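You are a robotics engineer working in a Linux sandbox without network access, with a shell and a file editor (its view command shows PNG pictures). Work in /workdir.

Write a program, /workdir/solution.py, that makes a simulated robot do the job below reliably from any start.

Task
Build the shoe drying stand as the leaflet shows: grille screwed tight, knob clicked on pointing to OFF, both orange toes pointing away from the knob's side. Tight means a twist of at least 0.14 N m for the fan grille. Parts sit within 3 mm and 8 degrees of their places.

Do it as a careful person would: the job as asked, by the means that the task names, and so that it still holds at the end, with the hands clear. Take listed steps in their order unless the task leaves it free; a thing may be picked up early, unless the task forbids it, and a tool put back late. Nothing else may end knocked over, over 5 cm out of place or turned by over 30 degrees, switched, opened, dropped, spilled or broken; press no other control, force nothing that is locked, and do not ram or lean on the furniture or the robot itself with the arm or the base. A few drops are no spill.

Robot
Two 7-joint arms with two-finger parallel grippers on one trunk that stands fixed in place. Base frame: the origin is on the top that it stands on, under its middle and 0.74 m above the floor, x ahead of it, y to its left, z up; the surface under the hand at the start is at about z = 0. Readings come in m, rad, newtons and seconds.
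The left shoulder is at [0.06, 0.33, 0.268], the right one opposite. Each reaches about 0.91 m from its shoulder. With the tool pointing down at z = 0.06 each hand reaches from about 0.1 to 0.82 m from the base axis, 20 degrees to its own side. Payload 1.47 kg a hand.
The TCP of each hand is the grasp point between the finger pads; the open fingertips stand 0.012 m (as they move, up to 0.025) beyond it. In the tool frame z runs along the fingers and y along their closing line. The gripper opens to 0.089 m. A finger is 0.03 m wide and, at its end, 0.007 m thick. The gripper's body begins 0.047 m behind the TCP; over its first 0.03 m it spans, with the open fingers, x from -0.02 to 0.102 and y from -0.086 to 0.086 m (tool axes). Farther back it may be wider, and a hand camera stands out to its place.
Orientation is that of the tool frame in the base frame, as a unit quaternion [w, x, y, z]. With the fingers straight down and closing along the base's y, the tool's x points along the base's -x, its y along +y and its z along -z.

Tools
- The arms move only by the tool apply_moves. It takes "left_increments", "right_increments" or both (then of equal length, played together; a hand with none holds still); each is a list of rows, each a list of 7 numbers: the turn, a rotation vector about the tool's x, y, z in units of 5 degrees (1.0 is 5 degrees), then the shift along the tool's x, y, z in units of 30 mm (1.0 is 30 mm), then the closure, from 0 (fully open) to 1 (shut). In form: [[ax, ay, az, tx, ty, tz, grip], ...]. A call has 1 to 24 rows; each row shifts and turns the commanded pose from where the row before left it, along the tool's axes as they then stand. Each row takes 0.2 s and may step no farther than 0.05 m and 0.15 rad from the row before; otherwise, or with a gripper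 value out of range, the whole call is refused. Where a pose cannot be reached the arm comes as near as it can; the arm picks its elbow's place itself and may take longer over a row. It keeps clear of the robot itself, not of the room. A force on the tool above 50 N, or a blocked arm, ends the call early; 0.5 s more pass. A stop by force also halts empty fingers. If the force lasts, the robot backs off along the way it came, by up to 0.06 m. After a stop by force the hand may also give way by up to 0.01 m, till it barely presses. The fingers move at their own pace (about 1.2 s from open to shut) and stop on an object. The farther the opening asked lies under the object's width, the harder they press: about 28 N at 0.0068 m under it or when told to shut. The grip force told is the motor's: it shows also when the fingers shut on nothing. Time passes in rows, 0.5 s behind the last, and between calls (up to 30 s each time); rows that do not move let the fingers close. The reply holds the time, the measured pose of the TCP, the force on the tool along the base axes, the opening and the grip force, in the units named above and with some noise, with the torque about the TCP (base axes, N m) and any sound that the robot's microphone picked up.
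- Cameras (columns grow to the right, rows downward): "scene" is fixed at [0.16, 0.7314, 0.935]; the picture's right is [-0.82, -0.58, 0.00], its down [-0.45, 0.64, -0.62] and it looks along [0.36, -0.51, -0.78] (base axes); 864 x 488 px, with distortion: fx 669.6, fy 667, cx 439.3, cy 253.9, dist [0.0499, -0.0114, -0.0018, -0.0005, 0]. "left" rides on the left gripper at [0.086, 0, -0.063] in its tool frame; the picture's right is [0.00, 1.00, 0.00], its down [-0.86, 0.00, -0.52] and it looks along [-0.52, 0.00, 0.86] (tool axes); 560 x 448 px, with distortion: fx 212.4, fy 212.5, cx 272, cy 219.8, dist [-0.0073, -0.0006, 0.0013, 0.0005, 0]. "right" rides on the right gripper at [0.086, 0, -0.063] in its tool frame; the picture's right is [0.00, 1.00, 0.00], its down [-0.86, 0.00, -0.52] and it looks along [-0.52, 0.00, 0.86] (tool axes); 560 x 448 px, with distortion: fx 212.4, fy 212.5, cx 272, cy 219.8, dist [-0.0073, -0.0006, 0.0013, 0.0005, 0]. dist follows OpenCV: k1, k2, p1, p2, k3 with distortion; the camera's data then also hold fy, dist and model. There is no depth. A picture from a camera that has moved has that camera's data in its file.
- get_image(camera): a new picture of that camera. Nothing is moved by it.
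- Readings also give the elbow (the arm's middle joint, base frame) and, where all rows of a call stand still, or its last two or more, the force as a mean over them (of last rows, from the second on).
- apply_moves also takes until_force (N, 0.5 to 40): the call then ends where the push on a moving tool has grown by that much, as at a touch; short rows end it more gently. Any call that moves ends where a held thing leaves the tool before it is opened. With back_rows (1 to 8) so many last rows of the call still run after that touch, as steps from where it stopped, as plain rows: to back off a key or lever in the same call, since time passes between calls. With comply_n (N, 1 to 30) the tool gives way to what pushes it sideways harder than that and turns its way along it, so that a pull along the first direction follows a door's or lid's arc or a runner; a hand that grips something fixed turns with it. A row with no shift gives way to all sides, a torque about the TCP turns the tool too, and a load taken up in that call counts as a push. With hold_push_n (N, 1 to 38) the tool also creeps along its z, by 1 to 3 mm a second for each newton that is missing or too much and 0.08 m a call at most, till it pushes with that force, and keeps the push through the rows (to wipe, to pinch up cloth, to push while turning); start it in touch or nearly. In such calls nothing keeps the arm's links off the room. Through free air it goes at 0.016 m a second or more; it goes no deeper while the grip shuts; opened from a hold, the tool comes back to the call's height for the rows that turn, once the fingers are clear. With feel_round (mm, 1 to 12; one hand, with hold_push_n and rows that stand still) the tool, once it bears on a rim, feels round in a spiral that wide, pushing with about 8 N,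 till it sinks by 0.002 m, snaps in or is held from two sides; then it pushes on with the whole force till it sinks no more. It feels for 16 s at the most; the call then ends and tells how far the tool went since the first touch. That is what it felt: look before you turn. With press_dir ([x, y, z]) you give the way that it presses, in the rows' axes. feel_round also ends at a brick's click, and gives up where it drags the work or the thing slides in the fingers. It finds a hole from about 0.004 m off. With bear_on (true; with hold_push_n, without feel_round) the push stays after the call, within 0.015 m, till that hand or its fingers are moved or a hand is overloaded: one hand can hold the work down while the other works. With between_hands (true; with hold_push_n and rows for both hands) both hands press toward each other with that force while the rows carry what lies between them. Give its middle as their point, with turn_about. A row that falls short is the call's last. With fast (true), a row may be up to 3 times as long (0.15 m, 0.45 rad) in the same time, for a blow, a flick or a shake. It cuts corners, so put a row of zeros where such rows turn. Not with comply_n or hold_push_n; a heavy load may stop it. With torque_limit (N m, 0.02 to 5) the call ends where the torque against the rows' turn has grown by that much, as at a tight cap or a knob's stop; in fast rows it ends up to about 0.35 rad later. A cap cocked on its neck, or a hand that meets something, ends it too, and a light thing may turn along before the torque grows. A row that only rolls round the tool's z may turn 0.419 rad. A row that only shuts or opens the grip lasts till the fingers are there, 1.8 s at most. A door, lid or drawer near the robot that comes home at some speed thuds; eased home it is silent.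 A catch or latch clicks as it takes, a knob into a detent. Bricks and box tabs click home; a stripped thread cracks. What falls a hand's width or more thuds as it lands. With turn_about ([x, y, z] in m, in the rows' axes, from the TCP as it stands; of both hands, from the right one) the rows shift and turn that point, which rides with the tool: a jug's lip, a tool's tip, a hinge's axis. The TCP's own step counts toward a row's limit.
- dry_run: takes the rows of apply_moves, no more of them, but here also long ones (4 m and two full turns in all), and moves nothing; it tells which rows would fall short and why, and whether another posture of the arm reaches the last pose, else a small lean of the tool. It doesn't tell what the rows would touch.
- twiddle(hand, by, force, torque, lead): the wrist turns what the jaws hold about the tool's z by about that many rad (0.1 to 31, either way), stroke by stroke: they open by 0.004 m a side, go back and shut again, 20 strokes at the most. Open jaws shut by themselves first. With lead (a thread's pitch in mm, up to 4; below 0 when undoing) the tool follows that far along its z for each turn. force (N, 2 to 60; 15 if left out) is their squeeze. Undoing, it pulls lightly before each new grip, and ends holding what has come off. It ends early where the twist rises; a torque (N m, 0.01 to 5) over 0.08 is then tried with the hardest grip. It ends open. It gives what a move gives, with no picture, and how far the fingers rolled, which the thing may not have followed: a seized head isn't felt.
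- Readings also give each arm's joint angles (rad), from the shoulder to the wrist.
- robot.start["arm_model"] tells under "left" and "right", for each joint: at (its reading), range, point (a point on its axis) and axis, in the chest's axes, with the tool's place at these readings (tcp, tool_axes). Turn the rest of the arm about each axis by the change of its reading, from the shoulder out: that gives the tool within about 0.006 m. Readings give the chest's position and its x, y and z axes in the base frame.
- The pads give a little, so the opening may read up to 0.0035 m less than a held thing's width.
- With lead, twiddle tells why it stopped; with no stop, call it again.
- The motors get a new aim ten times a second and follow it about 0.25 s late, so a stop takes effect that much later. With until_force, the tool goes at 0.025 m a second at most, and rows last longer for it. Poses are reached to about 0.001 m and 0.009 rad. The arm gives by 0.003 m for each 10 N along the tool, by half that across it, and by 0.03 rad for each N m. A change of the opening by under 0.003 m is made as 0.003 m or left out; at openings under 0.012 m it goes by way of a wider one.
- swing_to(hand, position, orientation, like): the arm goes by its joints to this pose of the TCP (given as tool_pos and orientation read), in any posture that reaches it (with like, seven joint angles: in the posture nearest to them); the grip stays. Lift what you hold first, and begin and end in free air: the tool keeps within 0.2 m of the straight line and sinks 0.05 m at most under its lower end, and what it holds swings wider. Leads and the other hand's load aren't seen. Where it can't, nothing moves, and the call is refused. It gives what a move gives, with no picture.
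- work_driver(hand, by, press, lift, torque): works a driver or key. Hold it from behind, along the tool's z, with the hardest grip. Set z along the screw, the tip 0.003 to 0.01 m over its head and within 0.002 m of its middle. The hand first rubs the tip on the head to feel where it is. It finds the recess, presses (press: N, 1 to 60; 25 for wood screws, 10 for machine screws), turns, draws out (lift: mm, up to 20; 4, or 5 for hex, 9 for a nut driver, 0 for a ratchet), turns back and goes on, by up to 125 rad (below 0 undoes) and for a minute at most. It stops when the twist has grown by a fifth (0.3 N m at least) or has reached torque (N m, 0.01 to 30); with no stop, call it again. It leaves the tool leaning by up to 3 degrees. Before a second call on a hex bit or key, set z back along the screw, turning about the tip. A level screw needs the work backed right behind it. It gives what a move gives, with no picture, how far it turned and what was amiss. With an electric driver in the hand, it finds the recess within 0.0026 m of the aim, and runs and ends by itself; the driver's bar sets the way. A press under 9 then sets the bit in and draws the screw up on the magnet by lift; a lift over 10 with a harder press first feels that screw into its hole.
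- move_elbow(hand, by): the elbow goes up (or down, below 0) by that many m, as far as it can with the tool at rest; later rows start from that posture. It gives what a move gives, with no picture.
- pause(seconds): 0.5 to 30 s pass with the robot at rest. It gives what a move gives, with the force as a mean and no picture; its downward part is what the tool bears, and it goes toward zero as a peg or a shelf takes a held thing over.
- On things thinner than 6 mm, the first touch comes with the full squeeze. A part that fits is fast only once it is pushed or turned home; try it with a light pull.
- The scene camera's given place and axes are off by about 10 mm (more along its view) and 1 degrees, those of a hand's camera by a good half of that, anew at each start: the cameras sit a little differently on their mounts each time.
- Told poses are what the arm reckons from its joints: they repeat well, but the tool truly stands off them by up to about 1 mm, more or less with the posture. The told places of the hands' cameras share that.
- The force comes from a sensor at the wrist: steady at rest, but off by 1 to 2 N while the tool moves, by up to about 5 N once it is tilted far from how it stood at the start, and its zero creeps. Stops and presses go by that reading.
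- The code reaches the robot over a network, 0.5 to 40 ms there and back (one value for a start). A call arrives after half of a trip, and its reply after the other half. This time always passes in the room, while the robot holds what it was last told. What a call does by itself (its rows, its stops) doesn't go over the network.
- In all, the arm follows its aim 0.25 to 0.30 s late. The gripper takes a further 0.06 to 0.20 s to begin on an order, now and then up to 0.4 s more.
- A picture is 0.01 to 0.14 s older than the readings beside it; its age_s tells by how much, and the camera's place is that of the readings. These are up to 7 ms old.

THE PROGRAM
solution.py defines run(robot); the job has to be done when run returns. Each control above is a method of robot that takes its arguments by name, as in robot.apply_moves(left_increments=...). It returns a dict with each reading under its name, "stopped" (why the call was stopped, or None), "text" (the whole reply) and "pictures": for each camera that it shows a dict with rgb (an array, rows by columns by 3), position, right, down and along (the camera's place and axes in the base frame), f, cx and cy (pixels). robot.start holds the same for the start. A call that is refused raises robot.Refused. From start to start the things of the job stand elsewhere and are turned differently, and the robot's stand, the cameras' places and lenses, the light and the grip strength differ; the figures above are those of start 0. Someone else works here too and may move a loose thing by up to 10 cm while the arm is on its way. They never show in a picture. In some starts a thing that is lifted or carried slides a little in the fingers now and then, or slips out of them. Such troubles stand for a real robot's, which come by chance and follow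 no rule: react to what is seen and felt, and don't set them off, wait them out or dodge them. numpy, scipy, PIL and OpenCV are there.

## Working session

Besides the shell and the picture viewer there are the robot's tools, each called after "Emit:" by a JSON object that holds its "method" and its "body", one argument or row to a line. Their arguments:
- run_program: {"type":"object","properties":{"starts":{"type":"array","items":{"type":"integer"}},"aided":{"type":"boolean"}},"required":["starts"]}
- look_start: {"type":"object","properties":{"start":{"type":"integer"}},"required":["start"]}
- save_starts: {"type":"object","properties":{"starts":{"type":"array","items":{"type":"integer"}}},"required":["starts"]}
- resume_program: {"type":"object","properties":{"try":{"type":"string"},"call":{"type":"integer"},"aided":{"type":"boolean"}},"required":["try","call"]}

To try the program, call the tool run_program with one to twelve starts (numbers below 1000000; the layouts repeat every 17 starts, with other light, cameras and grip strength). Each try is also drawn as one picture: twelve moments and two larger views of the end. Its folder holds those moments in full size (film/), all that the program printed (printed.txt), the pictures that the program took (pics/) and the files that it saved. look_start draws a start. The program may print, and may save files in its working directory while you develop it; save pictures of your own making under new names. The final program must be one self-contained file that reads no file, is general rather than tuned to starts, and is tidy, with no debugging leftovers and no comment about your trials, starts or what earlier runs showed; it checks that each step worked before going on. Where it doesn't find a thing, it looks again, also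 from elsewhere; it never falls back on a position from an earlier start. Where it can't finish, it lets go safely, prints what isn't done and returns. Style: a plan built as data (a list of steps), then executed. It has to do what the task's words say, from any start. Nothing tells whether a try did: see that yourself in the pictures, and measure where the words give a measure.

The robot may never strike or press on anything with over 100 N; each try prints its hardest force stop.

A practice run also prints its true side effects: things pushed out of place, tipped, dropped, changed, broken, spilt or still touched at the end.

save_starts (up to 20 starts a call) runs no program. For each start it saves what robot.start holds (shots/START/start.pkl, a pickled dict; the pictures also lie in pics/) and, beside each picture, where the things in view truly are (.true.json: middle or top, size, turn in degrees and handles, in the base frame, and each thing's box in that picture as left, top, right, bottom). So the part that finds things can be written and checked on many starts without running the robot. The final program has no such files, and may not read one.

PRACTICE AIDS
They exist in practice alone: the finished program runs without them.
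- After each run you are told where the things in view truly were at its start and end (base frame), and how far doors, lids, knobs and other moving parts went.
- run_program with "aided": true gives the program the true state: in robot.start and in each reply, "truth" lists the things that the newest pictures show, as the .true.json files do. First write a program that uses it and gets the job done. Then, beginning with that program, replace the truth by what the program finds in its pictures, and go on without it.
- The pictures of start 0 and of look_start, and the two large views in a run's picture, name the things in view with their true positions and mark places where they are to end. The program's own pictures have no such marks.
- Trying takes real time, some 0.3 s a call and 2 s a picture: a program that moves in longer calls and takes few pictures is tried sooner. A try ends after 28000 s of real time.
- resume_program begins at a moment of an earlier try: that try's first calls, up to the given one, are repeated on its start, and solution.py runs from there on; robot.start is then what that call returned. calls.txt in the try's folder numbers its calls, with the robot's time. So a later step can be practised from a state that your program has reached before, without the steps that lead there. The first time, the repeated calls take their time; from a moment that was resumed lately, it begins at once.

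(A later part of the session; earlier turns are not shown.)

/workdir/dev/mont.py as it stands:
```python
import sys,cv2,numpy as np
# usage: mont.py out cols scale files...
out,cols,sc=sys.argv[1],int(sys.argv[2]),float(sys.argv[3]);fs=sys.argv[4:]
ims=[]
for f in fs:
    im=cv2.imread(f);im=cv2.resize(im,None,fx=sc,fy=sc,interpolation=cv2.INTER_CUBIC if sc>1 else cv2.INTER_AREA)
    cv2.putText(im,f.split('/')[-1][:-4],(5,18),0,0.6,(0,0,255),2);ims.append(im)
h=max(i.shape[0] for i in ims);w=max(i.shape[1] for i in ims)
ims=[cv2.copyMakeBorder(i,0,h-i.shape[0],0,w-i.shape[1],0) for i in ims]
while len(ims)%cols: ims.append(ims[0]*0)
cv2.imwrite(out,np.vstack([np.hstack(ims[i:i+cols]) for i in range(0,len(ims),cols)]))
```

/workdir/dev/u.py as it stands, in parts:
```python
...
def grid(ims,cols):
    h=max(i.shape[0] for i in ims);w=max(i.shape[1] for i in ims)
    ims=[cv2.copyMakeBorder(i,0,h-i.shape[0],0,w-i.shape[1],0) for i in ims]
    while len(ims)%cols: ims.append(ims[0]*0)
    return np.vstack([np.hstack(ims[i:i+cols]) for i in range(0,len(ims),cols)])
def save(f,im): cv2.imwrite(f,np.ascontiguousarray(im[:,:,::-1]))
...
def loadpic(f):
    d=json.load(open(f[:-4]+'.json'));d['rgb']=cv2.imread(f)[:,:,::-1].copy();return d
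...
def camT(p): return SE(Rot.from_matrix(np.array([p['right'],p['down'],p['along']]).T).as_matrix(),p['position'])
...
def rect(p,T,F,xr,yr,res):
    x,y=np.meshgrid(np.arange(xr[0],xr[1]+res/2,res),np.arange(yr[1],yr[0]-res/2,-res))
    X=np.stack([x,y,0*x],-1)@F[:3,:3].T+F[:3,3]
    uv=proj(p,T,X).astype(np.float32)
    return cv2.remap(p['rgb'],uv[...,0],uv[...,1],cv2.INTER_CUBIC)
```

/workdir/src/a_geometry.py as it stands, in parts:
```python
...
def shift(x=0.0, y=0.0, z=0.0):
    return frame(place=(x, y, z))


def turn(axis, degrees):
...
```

Emit:
{"method": "run_program", "body": {
  "starts": [26,27,29,30,31,32,33]
}}

```text
start 26: the program ran to its end; ended at 61 s after 37 calls; force stops 0; side effects: none; picture: runs/012_start26/film.png
truly, at the start (base frame, m): drying stand base middle [0.541, -0.04, 0.039], turned -88.0 degrees; long air duct middle [0.386, -0.067, 0.048], turned 64.0 degrees; long air duct middle [0.681, -0.157, 0.048], turned 25.0 degrees; long air duct middle [0.524, 0.359, 0.048], turned -80.0 degrees; long air duct middle [0.516, -0.452, 0.048], turned 28.0 degrees; short air duct middle [0.348, 0.142, 0.036], turned -9.0 degrees; shoe nozzle middle [0.649, 0.181, 0.029], turned -84.0 degrees; glove paddle middle [0.544, 0.199, 0.04], turned -125.0 degrees; short air duct middle [0.465, -0.3, 0.036], turned 12.0 degrees; shoe nozzle middle [0.694, -0.316, 0.029], turned -69.0 degrees; glove paddle middle [0.433, -0.437, 0.04], turned -31.0 degrees; fan wheel middle [0.4, 0.067, 0.017], turned 13.0 degrees; odor filter middle [0.429, -0.221, 0.023], turned 6.0 degrees; fan grille middle [0.709, -0.024, 0.011], turned 65.0 degrees; timer knob middle [0.346, -0.147, 0.009], turned -126.0 degrees
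truly, at the end (base frame, m): drying stand base middle [0.541, -0.04, 0.039], turned -88.0 degrees; long air duct middle [0.386, -0.067, 0.048], turned 64.0 degrees; long air duct middle [0.681, -0.157, 0.048], turned 25.0 degrees; long air duct middle [0.524, 0.359, 0.048], turned -80.0 degrees; long air duct middle [0.516, -0.452, 0.048], turned 28.0 degrees; short air duct middle [0.348, 0.142, 0.036], turned -9.0 degrees; shoe nozzle middle [0.649, 0.181, 0.029], turned -84.0 degrees; glove paddle middle [0.544, 0.199, 0.04], turned -125.0 degrees; short air duct middle [0.465, -0.3, 0.036], turned 12.0 degrees; shoe nozzle middle [0.694, -0.316, 0.029], turned -69.0 degrees; glove paddle middle [0.433, -0.437, 0.04], turned -31.0 degrees; fan wheel middle [0.4, 0.067, 0.017], turned 13.0 degrees; odor filter middle [0.429, -0.221, 0.023], turned 6.0 degrees; fan grille middle [0.709, -0.024, 0.011], turned 65.0 degrees; timer knob middle [0.346, -0.147, 0.009], turned -126.0 degrees

start 27: the program ran to its end; ended at 62 s after 37 calls; force stops 0; side effects: none; picture: runs/012_start27/film.png
truly, at the start (base frame, m): drying stand base middle [0.636, 0.043, 0.039], turned -94.0 degrees; long air duct middle [0.552, 0.365, 0.048], turned 17.0 degrees; long air duct middle [0.661, -0.391, 0.048], turned -151.0 degrees; long air duct middle [0.511, 0.451, 0.048], turned 17.0 degrees; long air duct middle [0.481, -0.048, 0.048], turned -156.0 degrees; short air duct middle [0.436, 0.312, 0.036], turned -69.0 degrees; shoe nozzle middle [0.707, 0.392, 0.029], turned 123.0 degrees; glove paddle middle [0.574, 0.25, 0.04], turned -158.0 degrees; short air duct middle [0.546, -0.195, 0.036], turned 100.0 degrees; shoe nozzle middle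 [0.465, -0.307, 0.029], turned 127.0 degrees; glove paddle middle [0.413, -0.174, 0.04], turned 30.0 degrees; fan wheel middle [0.388, 0.122, 0.017], turned -151.0 degrees; odor filter middle [0.78, -0.082, 0.023], turned 110.0 degrees; fan grille middle [0.399, -0.021, 0.011], turned 142.0 degrees; timer knob middle [0.695, -0.266, 0.009], turned 35.0 degrees
truly, at the end (base frame, m): drying stand base middle [0.636, 0.043, 0.039], turned -94.0 degrees; long air duct middle [0.552, 0.365, 0.048], turned 17.0 degrees; long air duct middle [0.661, -0.391, 0.048], turned -151.0 degrees; long air duct middle [0.511, 0.451, 0.048], turned 17.0 degrees; long air duct middle [0.481, -0.048, 0.048], turned -156.0 degrees; short air duct middle [0.436, 0.312, 0.036], turned -69.0 degrees; shoe nozzle middle [0.707, 0.392, 0.029], turned 123.0 degrees; glove paddle middle [0.574, 0.25, 0.04], turned -158.0 degrees; short air duct middle [0.546, -0.195, 0.036], turned 100.0 degrees; shoe nozzle middle [0.465, -0.307, 0.029], turned 127.0 degrees; glove paddle middle [0.413, -0.174, 0.04], turned 30.0 degrees; fan wheel middle [0.388, 0.122, 0.017], turned -151.0 degrees; odor filter middle [0.78, -0.082, 0.023], turned 110.0 degrees; fan grille middle [0.399, -0.021, 0.011], turned 142.0 degrees; timer knob middle [0.695, -0.266, 0.009], turned 35.0 degrees

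start 29: the program ran to its end; ended at 61 s after 37 calls; force stops 0; side effects: none; picture: runs/012_start29/film.png
truly, at the start (base frame, m): drying stand base middle [0.722, -0.148, 0.039], turned 179.0 degrees; long air duct middle [0.541, 0.109, 0.048], turned 99.0 degrees; long air duct middle [0.361, -0.062, 0.048], turned 72.0 degrees; long air duct middle [0.638, 0.206, 0.048], turned 24.0 degrees; long air duct middle [0.78, -0.309, 0.048], turned -94.0 degrees; short air duct middle [0.283, 0.082, 0.036], turned -40.0 degrees; shoe nozzle middle [0.753, 0.378, 0.029], turned -162.0 degrees; glove paddle middle [0.633, 0.3, 0.04], turned 95.0 degrees; short air duct middle [0.489, -0.188, 0.036], turned -55.0 degrees; shoe nozzle middle [0.459, -0.338, 0.029], turned -122.0 degrees; glove paddle middle [0.271, -0.184, 0.04], turned -96.0 degrees; fan wheel middle [0.479, 0.101, 0.017], turned 81.0 degrees; odor filter middle [0.396, -0.207, 0.023], turned 78.0 degrees; fan grille middle [0.549, 0.01, 0.011], turned 102.0 degrees; timer knob middle [0.46, -0.069, 0.009], turned 110.0 degrees
truly, at the end (base frame, m): drying stand base middle [0.722, -0.148, 0.039], turned 179.0 degrees; long air duct middle [0.541, 0.109, 0.048], turned 99.0 degrees; long air duct middle [0.361, -0.062, 0.048], turned 72.0 degrees; long air duct middle [0.638, 0.206, 0.048], turned 24.0 degrees; long air duct middle [0.78, -0.309, 0.048], turned -94.0 degrees; short air duct middle [0.283, 0.082, 0.036], turned -40.0 degrees; shoe nozzle middle [0.753, 0.378, 0.029], turned -162.0 degrees; glove paddle middle [0.633, 0.3, 0.04], turned 95.0 degrees; short air duct middle [0.489, -0.188, 0.036], turned -55.0 degrees; shoe nozzle middle [0.459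, -0.338, 0.029], turned -122.0 degrees; glove paddle middle [0.271, -0.184, 0.04], turned -96.0 degrees; fan wheel middle [0.479, 0.101, 0.017], turned 81.0 degrees; odor filter middle [0.396, -0.207, 0.023], turned 78.0 degrees; fan grille middle [0.549, 0.01, 0.011], turned 102.0 degrees; timer knob middle [0.46, -0.069, 0.009], turned 110.0 degrees

start 30: the program ran to its end; ended at 62 s after 37 calls; force stops 0; side effects: none; picture: runs/012_start30/film.png
truly, at the start (base frame, m): drying stand base middle [0.683, -0.03, 0.039], turned -92.0 degrees; long air duct middle [0.853, 0.047, 0.048], turned -122.0 degrees; long air duct middle [0.847, -0.116, 0.048], turned -86.0 degrees; long air duct middle [0.584, 0.355, 0.048], turned 66.0 degrees; long air duct middle [0.844, -0.195, 0.048], turned 136.0 degrees; short air duct middle [0.523, 0.075, 0.036], turned 23.0 degrees; shoe nozzle middle [0.735, 0.375, 0.029], turned -170.0 degrees; glove paddle middle [0.717, 0.229, 0.04], turned -79.0 degrees; short air duct middle [0.918, -0.173, 0.036], turned -106.0 degrees; shoe nozzle middle [0.703, -0.36, 0.029], turned 170.0 degrees; glove paddle middle [0.623, -0.488, 0.04], turned -117.0 degrees; fan wheel middle [0.637, 0.275, 0.017], turned -61.0 degrees; odor filter middle [0.702, -0.262, 0.023], turned 106.0 degrees; fan grille middle [0.542, -0.008, 0.011], turned 160.0 degrees; timer knob middle [0.571, -0.253, 0.009], turned -57.0 degrees
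truly, at the end (base frame, m): drying stand base middle [0.683, -0.03, 0.039], turned -92.0 degrees; long air duct middle [0.853, 0.047, 0.048], turned -122.0 degrees; long air duct middle [0.847, -0.116, 0.048], turned -86.0 degrees; long air duct middle [0.584, 0.355, 0.048], turned 66.0 degrees; long air duct middle [0.844, -0.195, 0.048], turned 136.0 degrees; short air duct middle [0.523, 0.075, 0.036], turned 23.0 degrees; shoe nozzle middle [0.735, 0.375, 0.029], turned -170.0 degrees; glove paddle middle [0.717, 0.229, 0.04], turned -79.0 degrees; short air duct middle [0.918, -0.173, 0.036], turned -106.0 degrees; shoe nozzle middle [0.703, -0.36, 0.029], turned 170.0 degrees; glove paddle middle [0.623, -0.488, 0.04], turned -117.0 degrees; fan wheel middle [0.637, 0.275, 0.017], turned -61.0 degrees; odor filter middle [0.702, -0.262, 0.023], turned 106.0 degrees; fan grille middle [0.542, -0.008, 0.011], turned 160.0 degrees; timer knob middle [0.571, -0.253, 0.009], turned -57.0 degrees

start 31: the program ran to its end; ended at 62 s after 37 calls; force stops 0; side effects: none; picture: runs/012_start31/film.png
truly, at the start (base frame, m): drying stand base middle [0.693, -0.014, 0.039], turned -89.0 degrees; long air duct middle [0.664, 0.238, 0.048], turned 53.0 degrees; long air duct middle [0.57, -0.436, 0.048], turned 42.0 degrees; long air duct middle [0.716, 0.327, 0.048], turned 65.0 degrees; long air duct middle [0.695, -0.226, 0.048], turned 139.0 degrees; short air duct middle [0.558, 0.354, 0.036], turned -49.0 degrees; shoe nozzle middle [0.552, -0.154, 0.029], turned -165.0 degrees; glove paddle middle [0.518, 0.18, 0.04], turned 152.0 degrees; short air duct middle [0.496, -0.348, 0.036], turned 59.0 degrees; shoe nozzle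 middle [0.835, -0.051, 0.029], turned -29.0 degrees; glove paddle middle [0.479, -0.222, 0.04], turned 69.0 degrees; fan wheel middle [0.543, 0.285, 0.017], turned 87.0 degrees; odor filter middle [0.578, 0.19, 0.023], turned -17.0 degrees; fan grille middle [0.476, 0.073, 0.011], turned -20.0 degrees; timer knob middle [0.568, 0.041, 0.009], turned 121.0 degrees
truly, at the end (base frame, m): drying stand base middle [0.693, -0.014, 0.039], turned -89.0 degrees; long air duct middle [0.664, 0.238, 0.048], turned 53.0 degrees; long air duct middle [0.57, -0.436, 0.048], turned 42.0 degrees; long air duct middle [0.716, 0.327, 0.048], turned 65.0 degrees; long air duct middle [0.695, -0.226, 0.048], turned 139.0 degrees; short air duct middle [0.558, 0.354, 0.036], turned -49.0 degrees; shoe nozzle middle [0.552, -0.154, 0.029], turned -165.0 degrees; glove paddle middle [0.518, 0.18, 0.04], turned 152.0 degrees; short air duct middle [0.496, -0.348, 0.036], turned 59.0 degrees; shoe nozzle middle [0.835, -0.051, 0.029], turned -29.0 degrees; glove paddle middle [0.479, -0.222, 0.04], turned 69.0 degrees; fan wheel middle [0.543, 0.285, 0.017], turned 87.0 degrees; odor filter middle [0.578, 0.19, 0.023], turned -17.0 degrees; fan grille middle [0.476, 0.073, 0.011], turned -20.0 degrees; timer knob middle [0.568, 0.041, 0.009], turned 121.0 degrees

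start 32: the program ran to its end; ended at 62 s after 37 calls; force stops 0; side effects: none; picture: runs/012_start32/film.png
truly, at the start (base frame, m): drying stand base middle [0.631, -0.01, 0.039], turned -9.0 degrees; long air duct middle [0.555, 0.38, 0.048], turned -7.0 degrees; long air duct middle [0.295, -0.01, 0.048], turned -55.0 degrees; long air duct middle [0.44, 0.375, 0.048], turned -81.0 degrees; long air duct middle [0.569, -0.162, 0.048], turned 133.0 degrees; short air duct middle [0.414, 0.095, 0.036], turned -172.0 degrees; shoe nozzle middle [0.379, 0.289, 0.029], turned -147.0 degrees; glove paddle middle [0.231, 0.062, 0.04], turned -85.0 degrees; short air duct middle [0.777, -0.161, 0.036], turned 143.0 degrees; shoe nozzle middle [0.341, -0.34, 0.029], turned 85.0 degrees; glove paddle middle [0.337, -0.105, 0.04], turned -173.0 degrees; fan wheel middle [0.396, 0.191, 0.017], turned 1.0 degrees; odor filter middle [0.682, -0.184, 0.023], turned 55.0 degrees; fan grille middle [0.523, 0.191, 0.011], turned -68.0 degrees; timer knob middle [0.418, -0.037, 0.009], turned 130.0 degrees
truly, at the end (base frame, m): drying stand base middle [0.631, -0.01, 0.039], turned -9.0 degrees; long air duct middle [0.555, 0.38, 0.048], turned -7.0 degrees; long air duct middle [0.295, -0.01, 0.048], turned -55.0 degrees; long air duct middle [0.44, 0.375, 0.048], turned -81.0 degrees; long air duct middle [0.569, -0.162, 0.048], turned 133.0 degrees; short air duct middle [0.414, 0.095, 0.036], turned -172.0 degrees; shoe nozzle middle [0.379, 0.289, 0.029], turned -147.0 degrees; short air duct middle [0.777, -0.161, 0.036], turned 143.0 degrees; shoe nozzle middle [0.341, -0.34, 0.029], turned 85.0 degrees; glove paddle middle [0.337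, -0.105, 0.04], turned -173.0 degrees; fan wheel middle [0.396, 0.191, 0.017], turned 1.0 degrees; odor filter middle [0.682, -0.184, 0.023], turned 55.0 degrees; fan grille middle [0.523, 0.191, 0.011], turned -68.0 degrees; timer knob middle [0.418, -0.037, 0.009], turned 130.0 degrees

start 33: the program ran to its end; ended at 72 s after 39 calls; force stops 0; side effects: none; picture: runs/012_start33/film.png
truly, at the start (base frame, m): drying stand base middle [0.695, 0.06, 0.039], turned -90.0 degrees; long air duct middle [0.549, 0.146, 0.048], turned -49.0 degrees; long air duct middle [0.555, -0.22, 0.048], turned 64.0 degrees; long air duct middle [0.67, 0.303, 0.048], turned 46.0 degrees; long air duct middle [0.893, -0.075, 0.048], turned -24.0 degrees; short air duct middle [0.602, 0.441, 0.036], turned 3.0 degrees; shoe nozzle middle [0.672, 0.451, 0.029], turned 29.0 degrees; glove paddle middle [0.769, 0.348, 0.04], turned 0.0 degrees; short air duct middle [0.746, -0.229, 0.036], turned 42.0 degrees; shoe nozzle middle [0.614, -0.331, 0.029], turned 135.0 degrees; glove paddle middle [0.872, -0.185, 0.04], turned 104.0 degrees; fan wheel middle [0.406, 0.14, 0.017], turned -95.0 degrees; odor filter middle [0.789, 0.273, 0.023], turned -122.0 degrees; fan grille middle [0.556, -0.142, 0.011], turned 70.0 degrees; timer knob middle [0.572, 0.046, 0.009], turned 58.0 degrees
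truly, at the end (base frame, m): drying stand base middle [0.695, 0.06, 0.039], turned -90.0 degrees; long air duct middle [0.549, 0.146, 0.048], turned -49.0 degrees; long air duct middle [0.555, -0.22, 0.048], turned 64.0 degrees; long air duct middle [0.67, 0.303, 0.048], turned 46.0 degrees; long air duct middle [0.893, -0.075, 0.048], turned -24.0 degrees; short air duct middle [0.602, 0.441, 0.036], turned 3.0 degrees; shoe nozzle middle [0.672, 0.451, 0.029], turned 29.0 degrees; glove paddle middle [0.769, 0.348, 0.04], turned 0.0 degrees; short air duct middle [0.746, -0.229, 0.036], turned 42.0 degrees; shoe nozzle middle [0.614, -0.331, 0.029], turned 135.0 degrees; glove paddle middle [0.872, -0.185, 0.04], turned 104.0 degrees; fan wheel middle [0.406, 0.14, 0.017], turned -95.0 degrees; odor filter middle [0.789, 0.273, 0.023], turned -122.0 degrees; fan grille middle [0.556, -0.142, 0.011], turned 70.0 degrees; timer knob middle [0.572, 0.046, 0.009], turned 58.0 degrees
```

```bash
cd /workdir; cat runs/01[12]_start*/printed.txt; python -c "
import pickle,numpy as np
np.set_printoptions(suppress=True,precision=2,linewidth=150)
L=pickle.load(open('runs/012_start33/log.pkl','rb'));s=L[0]['start'];print(s['left_tool_pos'],s['left_joint angles'],s['right_tool_pos'],s['right_joint angles'])
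for l in L[:6]:
    if l['tag']=='at': print(l['hand'],l['t'][[0,1,2,5]],(l['here']-l['t'])*[1000,1,1000,1,1,1],np.degrees(l['q']).round(),l['elbow'])
"; for d in runs/01[012]_start*; do s=${d##*start}; cp $(ls $d/pics/*_left.png | sed -n 2p) /tmp/v$s.png; done; python dev/mont.py pics/m.jpg 5 0.7 /tmp/v??.png
```

```text
[0.2945, 0.6549, 0.3572] [-0.93, -0.26, -0.012, 1.941, -0.003, 1.459, 2.199] [0.4465, -0.1221, 0.2659] [0.702, -0.127, -0.197, 2.068, -0.026, 1.199, -2.625]
right [  0.28  10.     0.36 140.  ] [-1.6  -0.03 -0.6   0.31 -0.15 -0.13] [  28.  -40.  -12.  129.   -7.   90. -131.] [-0.0651, -0.409, 0.5271]
right [  0.28 -60.     0.36 140.  ] [ 0.74  0.34  2.2  -0.09 -0.13 -0.48] [  -5.  -49.  -32.  126.  -24.   97. -110.] [-0.1339, -0.3409, 0.494]
left [   0.4   -25.      0.34 -150.  ] [ 1.35  0.05  1.5  -0.11  0.2  -0.12] [  14.  -15.    9.  114.    3.   81. -152.] [0.0322, 0.3278, 0.564]
left [  0.4  -15.     0.34 -90.  ] [-0.93  0.07  0.8  -0.41  0.03  0.39] [  3. -16.  10. 114.   3.  81. -92.] [0.0301, 0.3231, 0.5641]
```

View /workdir/pics/m.jpg

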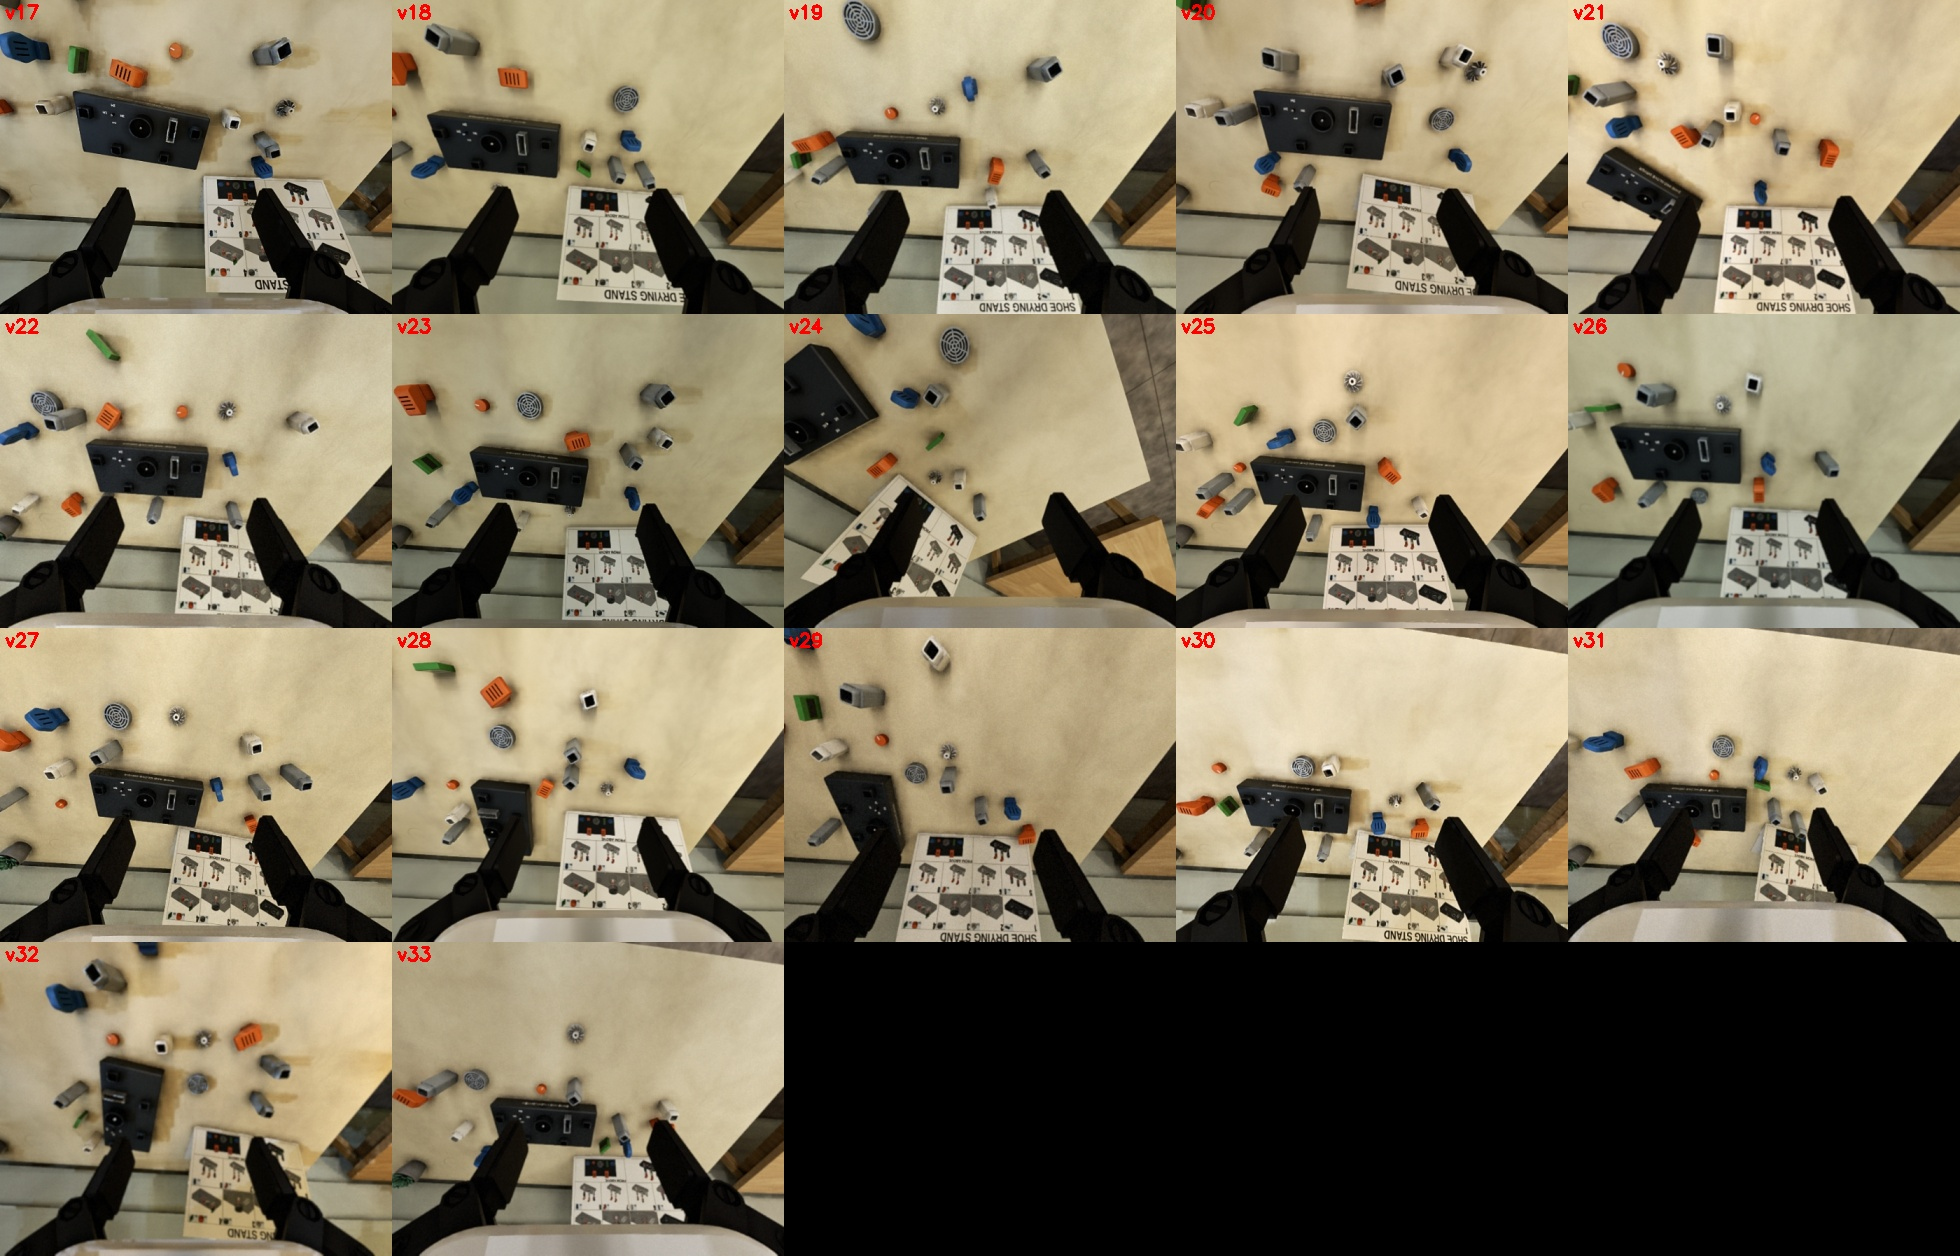

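```bash
cd /workdir; ls src dev; python - <<'E'
import sys;sys.path.insert(0,'dev')
exec(open('src/a_geometry.py').read())
import u,glob,pickle
# rectify the leaflet sheet in the layout whose leaflet place is known
T=shift(0.782,0.354)@turn('z',-98)
fs=sorted(glob.glob('runs/011_start20/pics/*_left.png'))[1:]
out=[]
for f in [fs[i] for i in (0,1,4,5,6)]:
    p=u.loadpic(f);F=T@shift(0,-0.0965)@turn('x',62)
    im=u.rect(p,u.camT(p),F,(-.25,.25),(-.03,.33),.001)
    for x in(-210,210): cv2.line(im,(250+x,30),(250+x,330),(255,0,0))
    for y in(0,300): cv2.line(im,(40,330-y),(460,330-y),(255,0,0))
    out.append(im)
u.save('pics/m.jpg',u.grid(out,3))
E
```

```text
dev:
ba.py
cal0.npy
dims.py
ex_base.py
ex_survey.py
layouts.py
models.py
mont.py
par.json
showfit.py
t.py
truth.py
u.py

src:
a_geometry.py
c_arm.py
```

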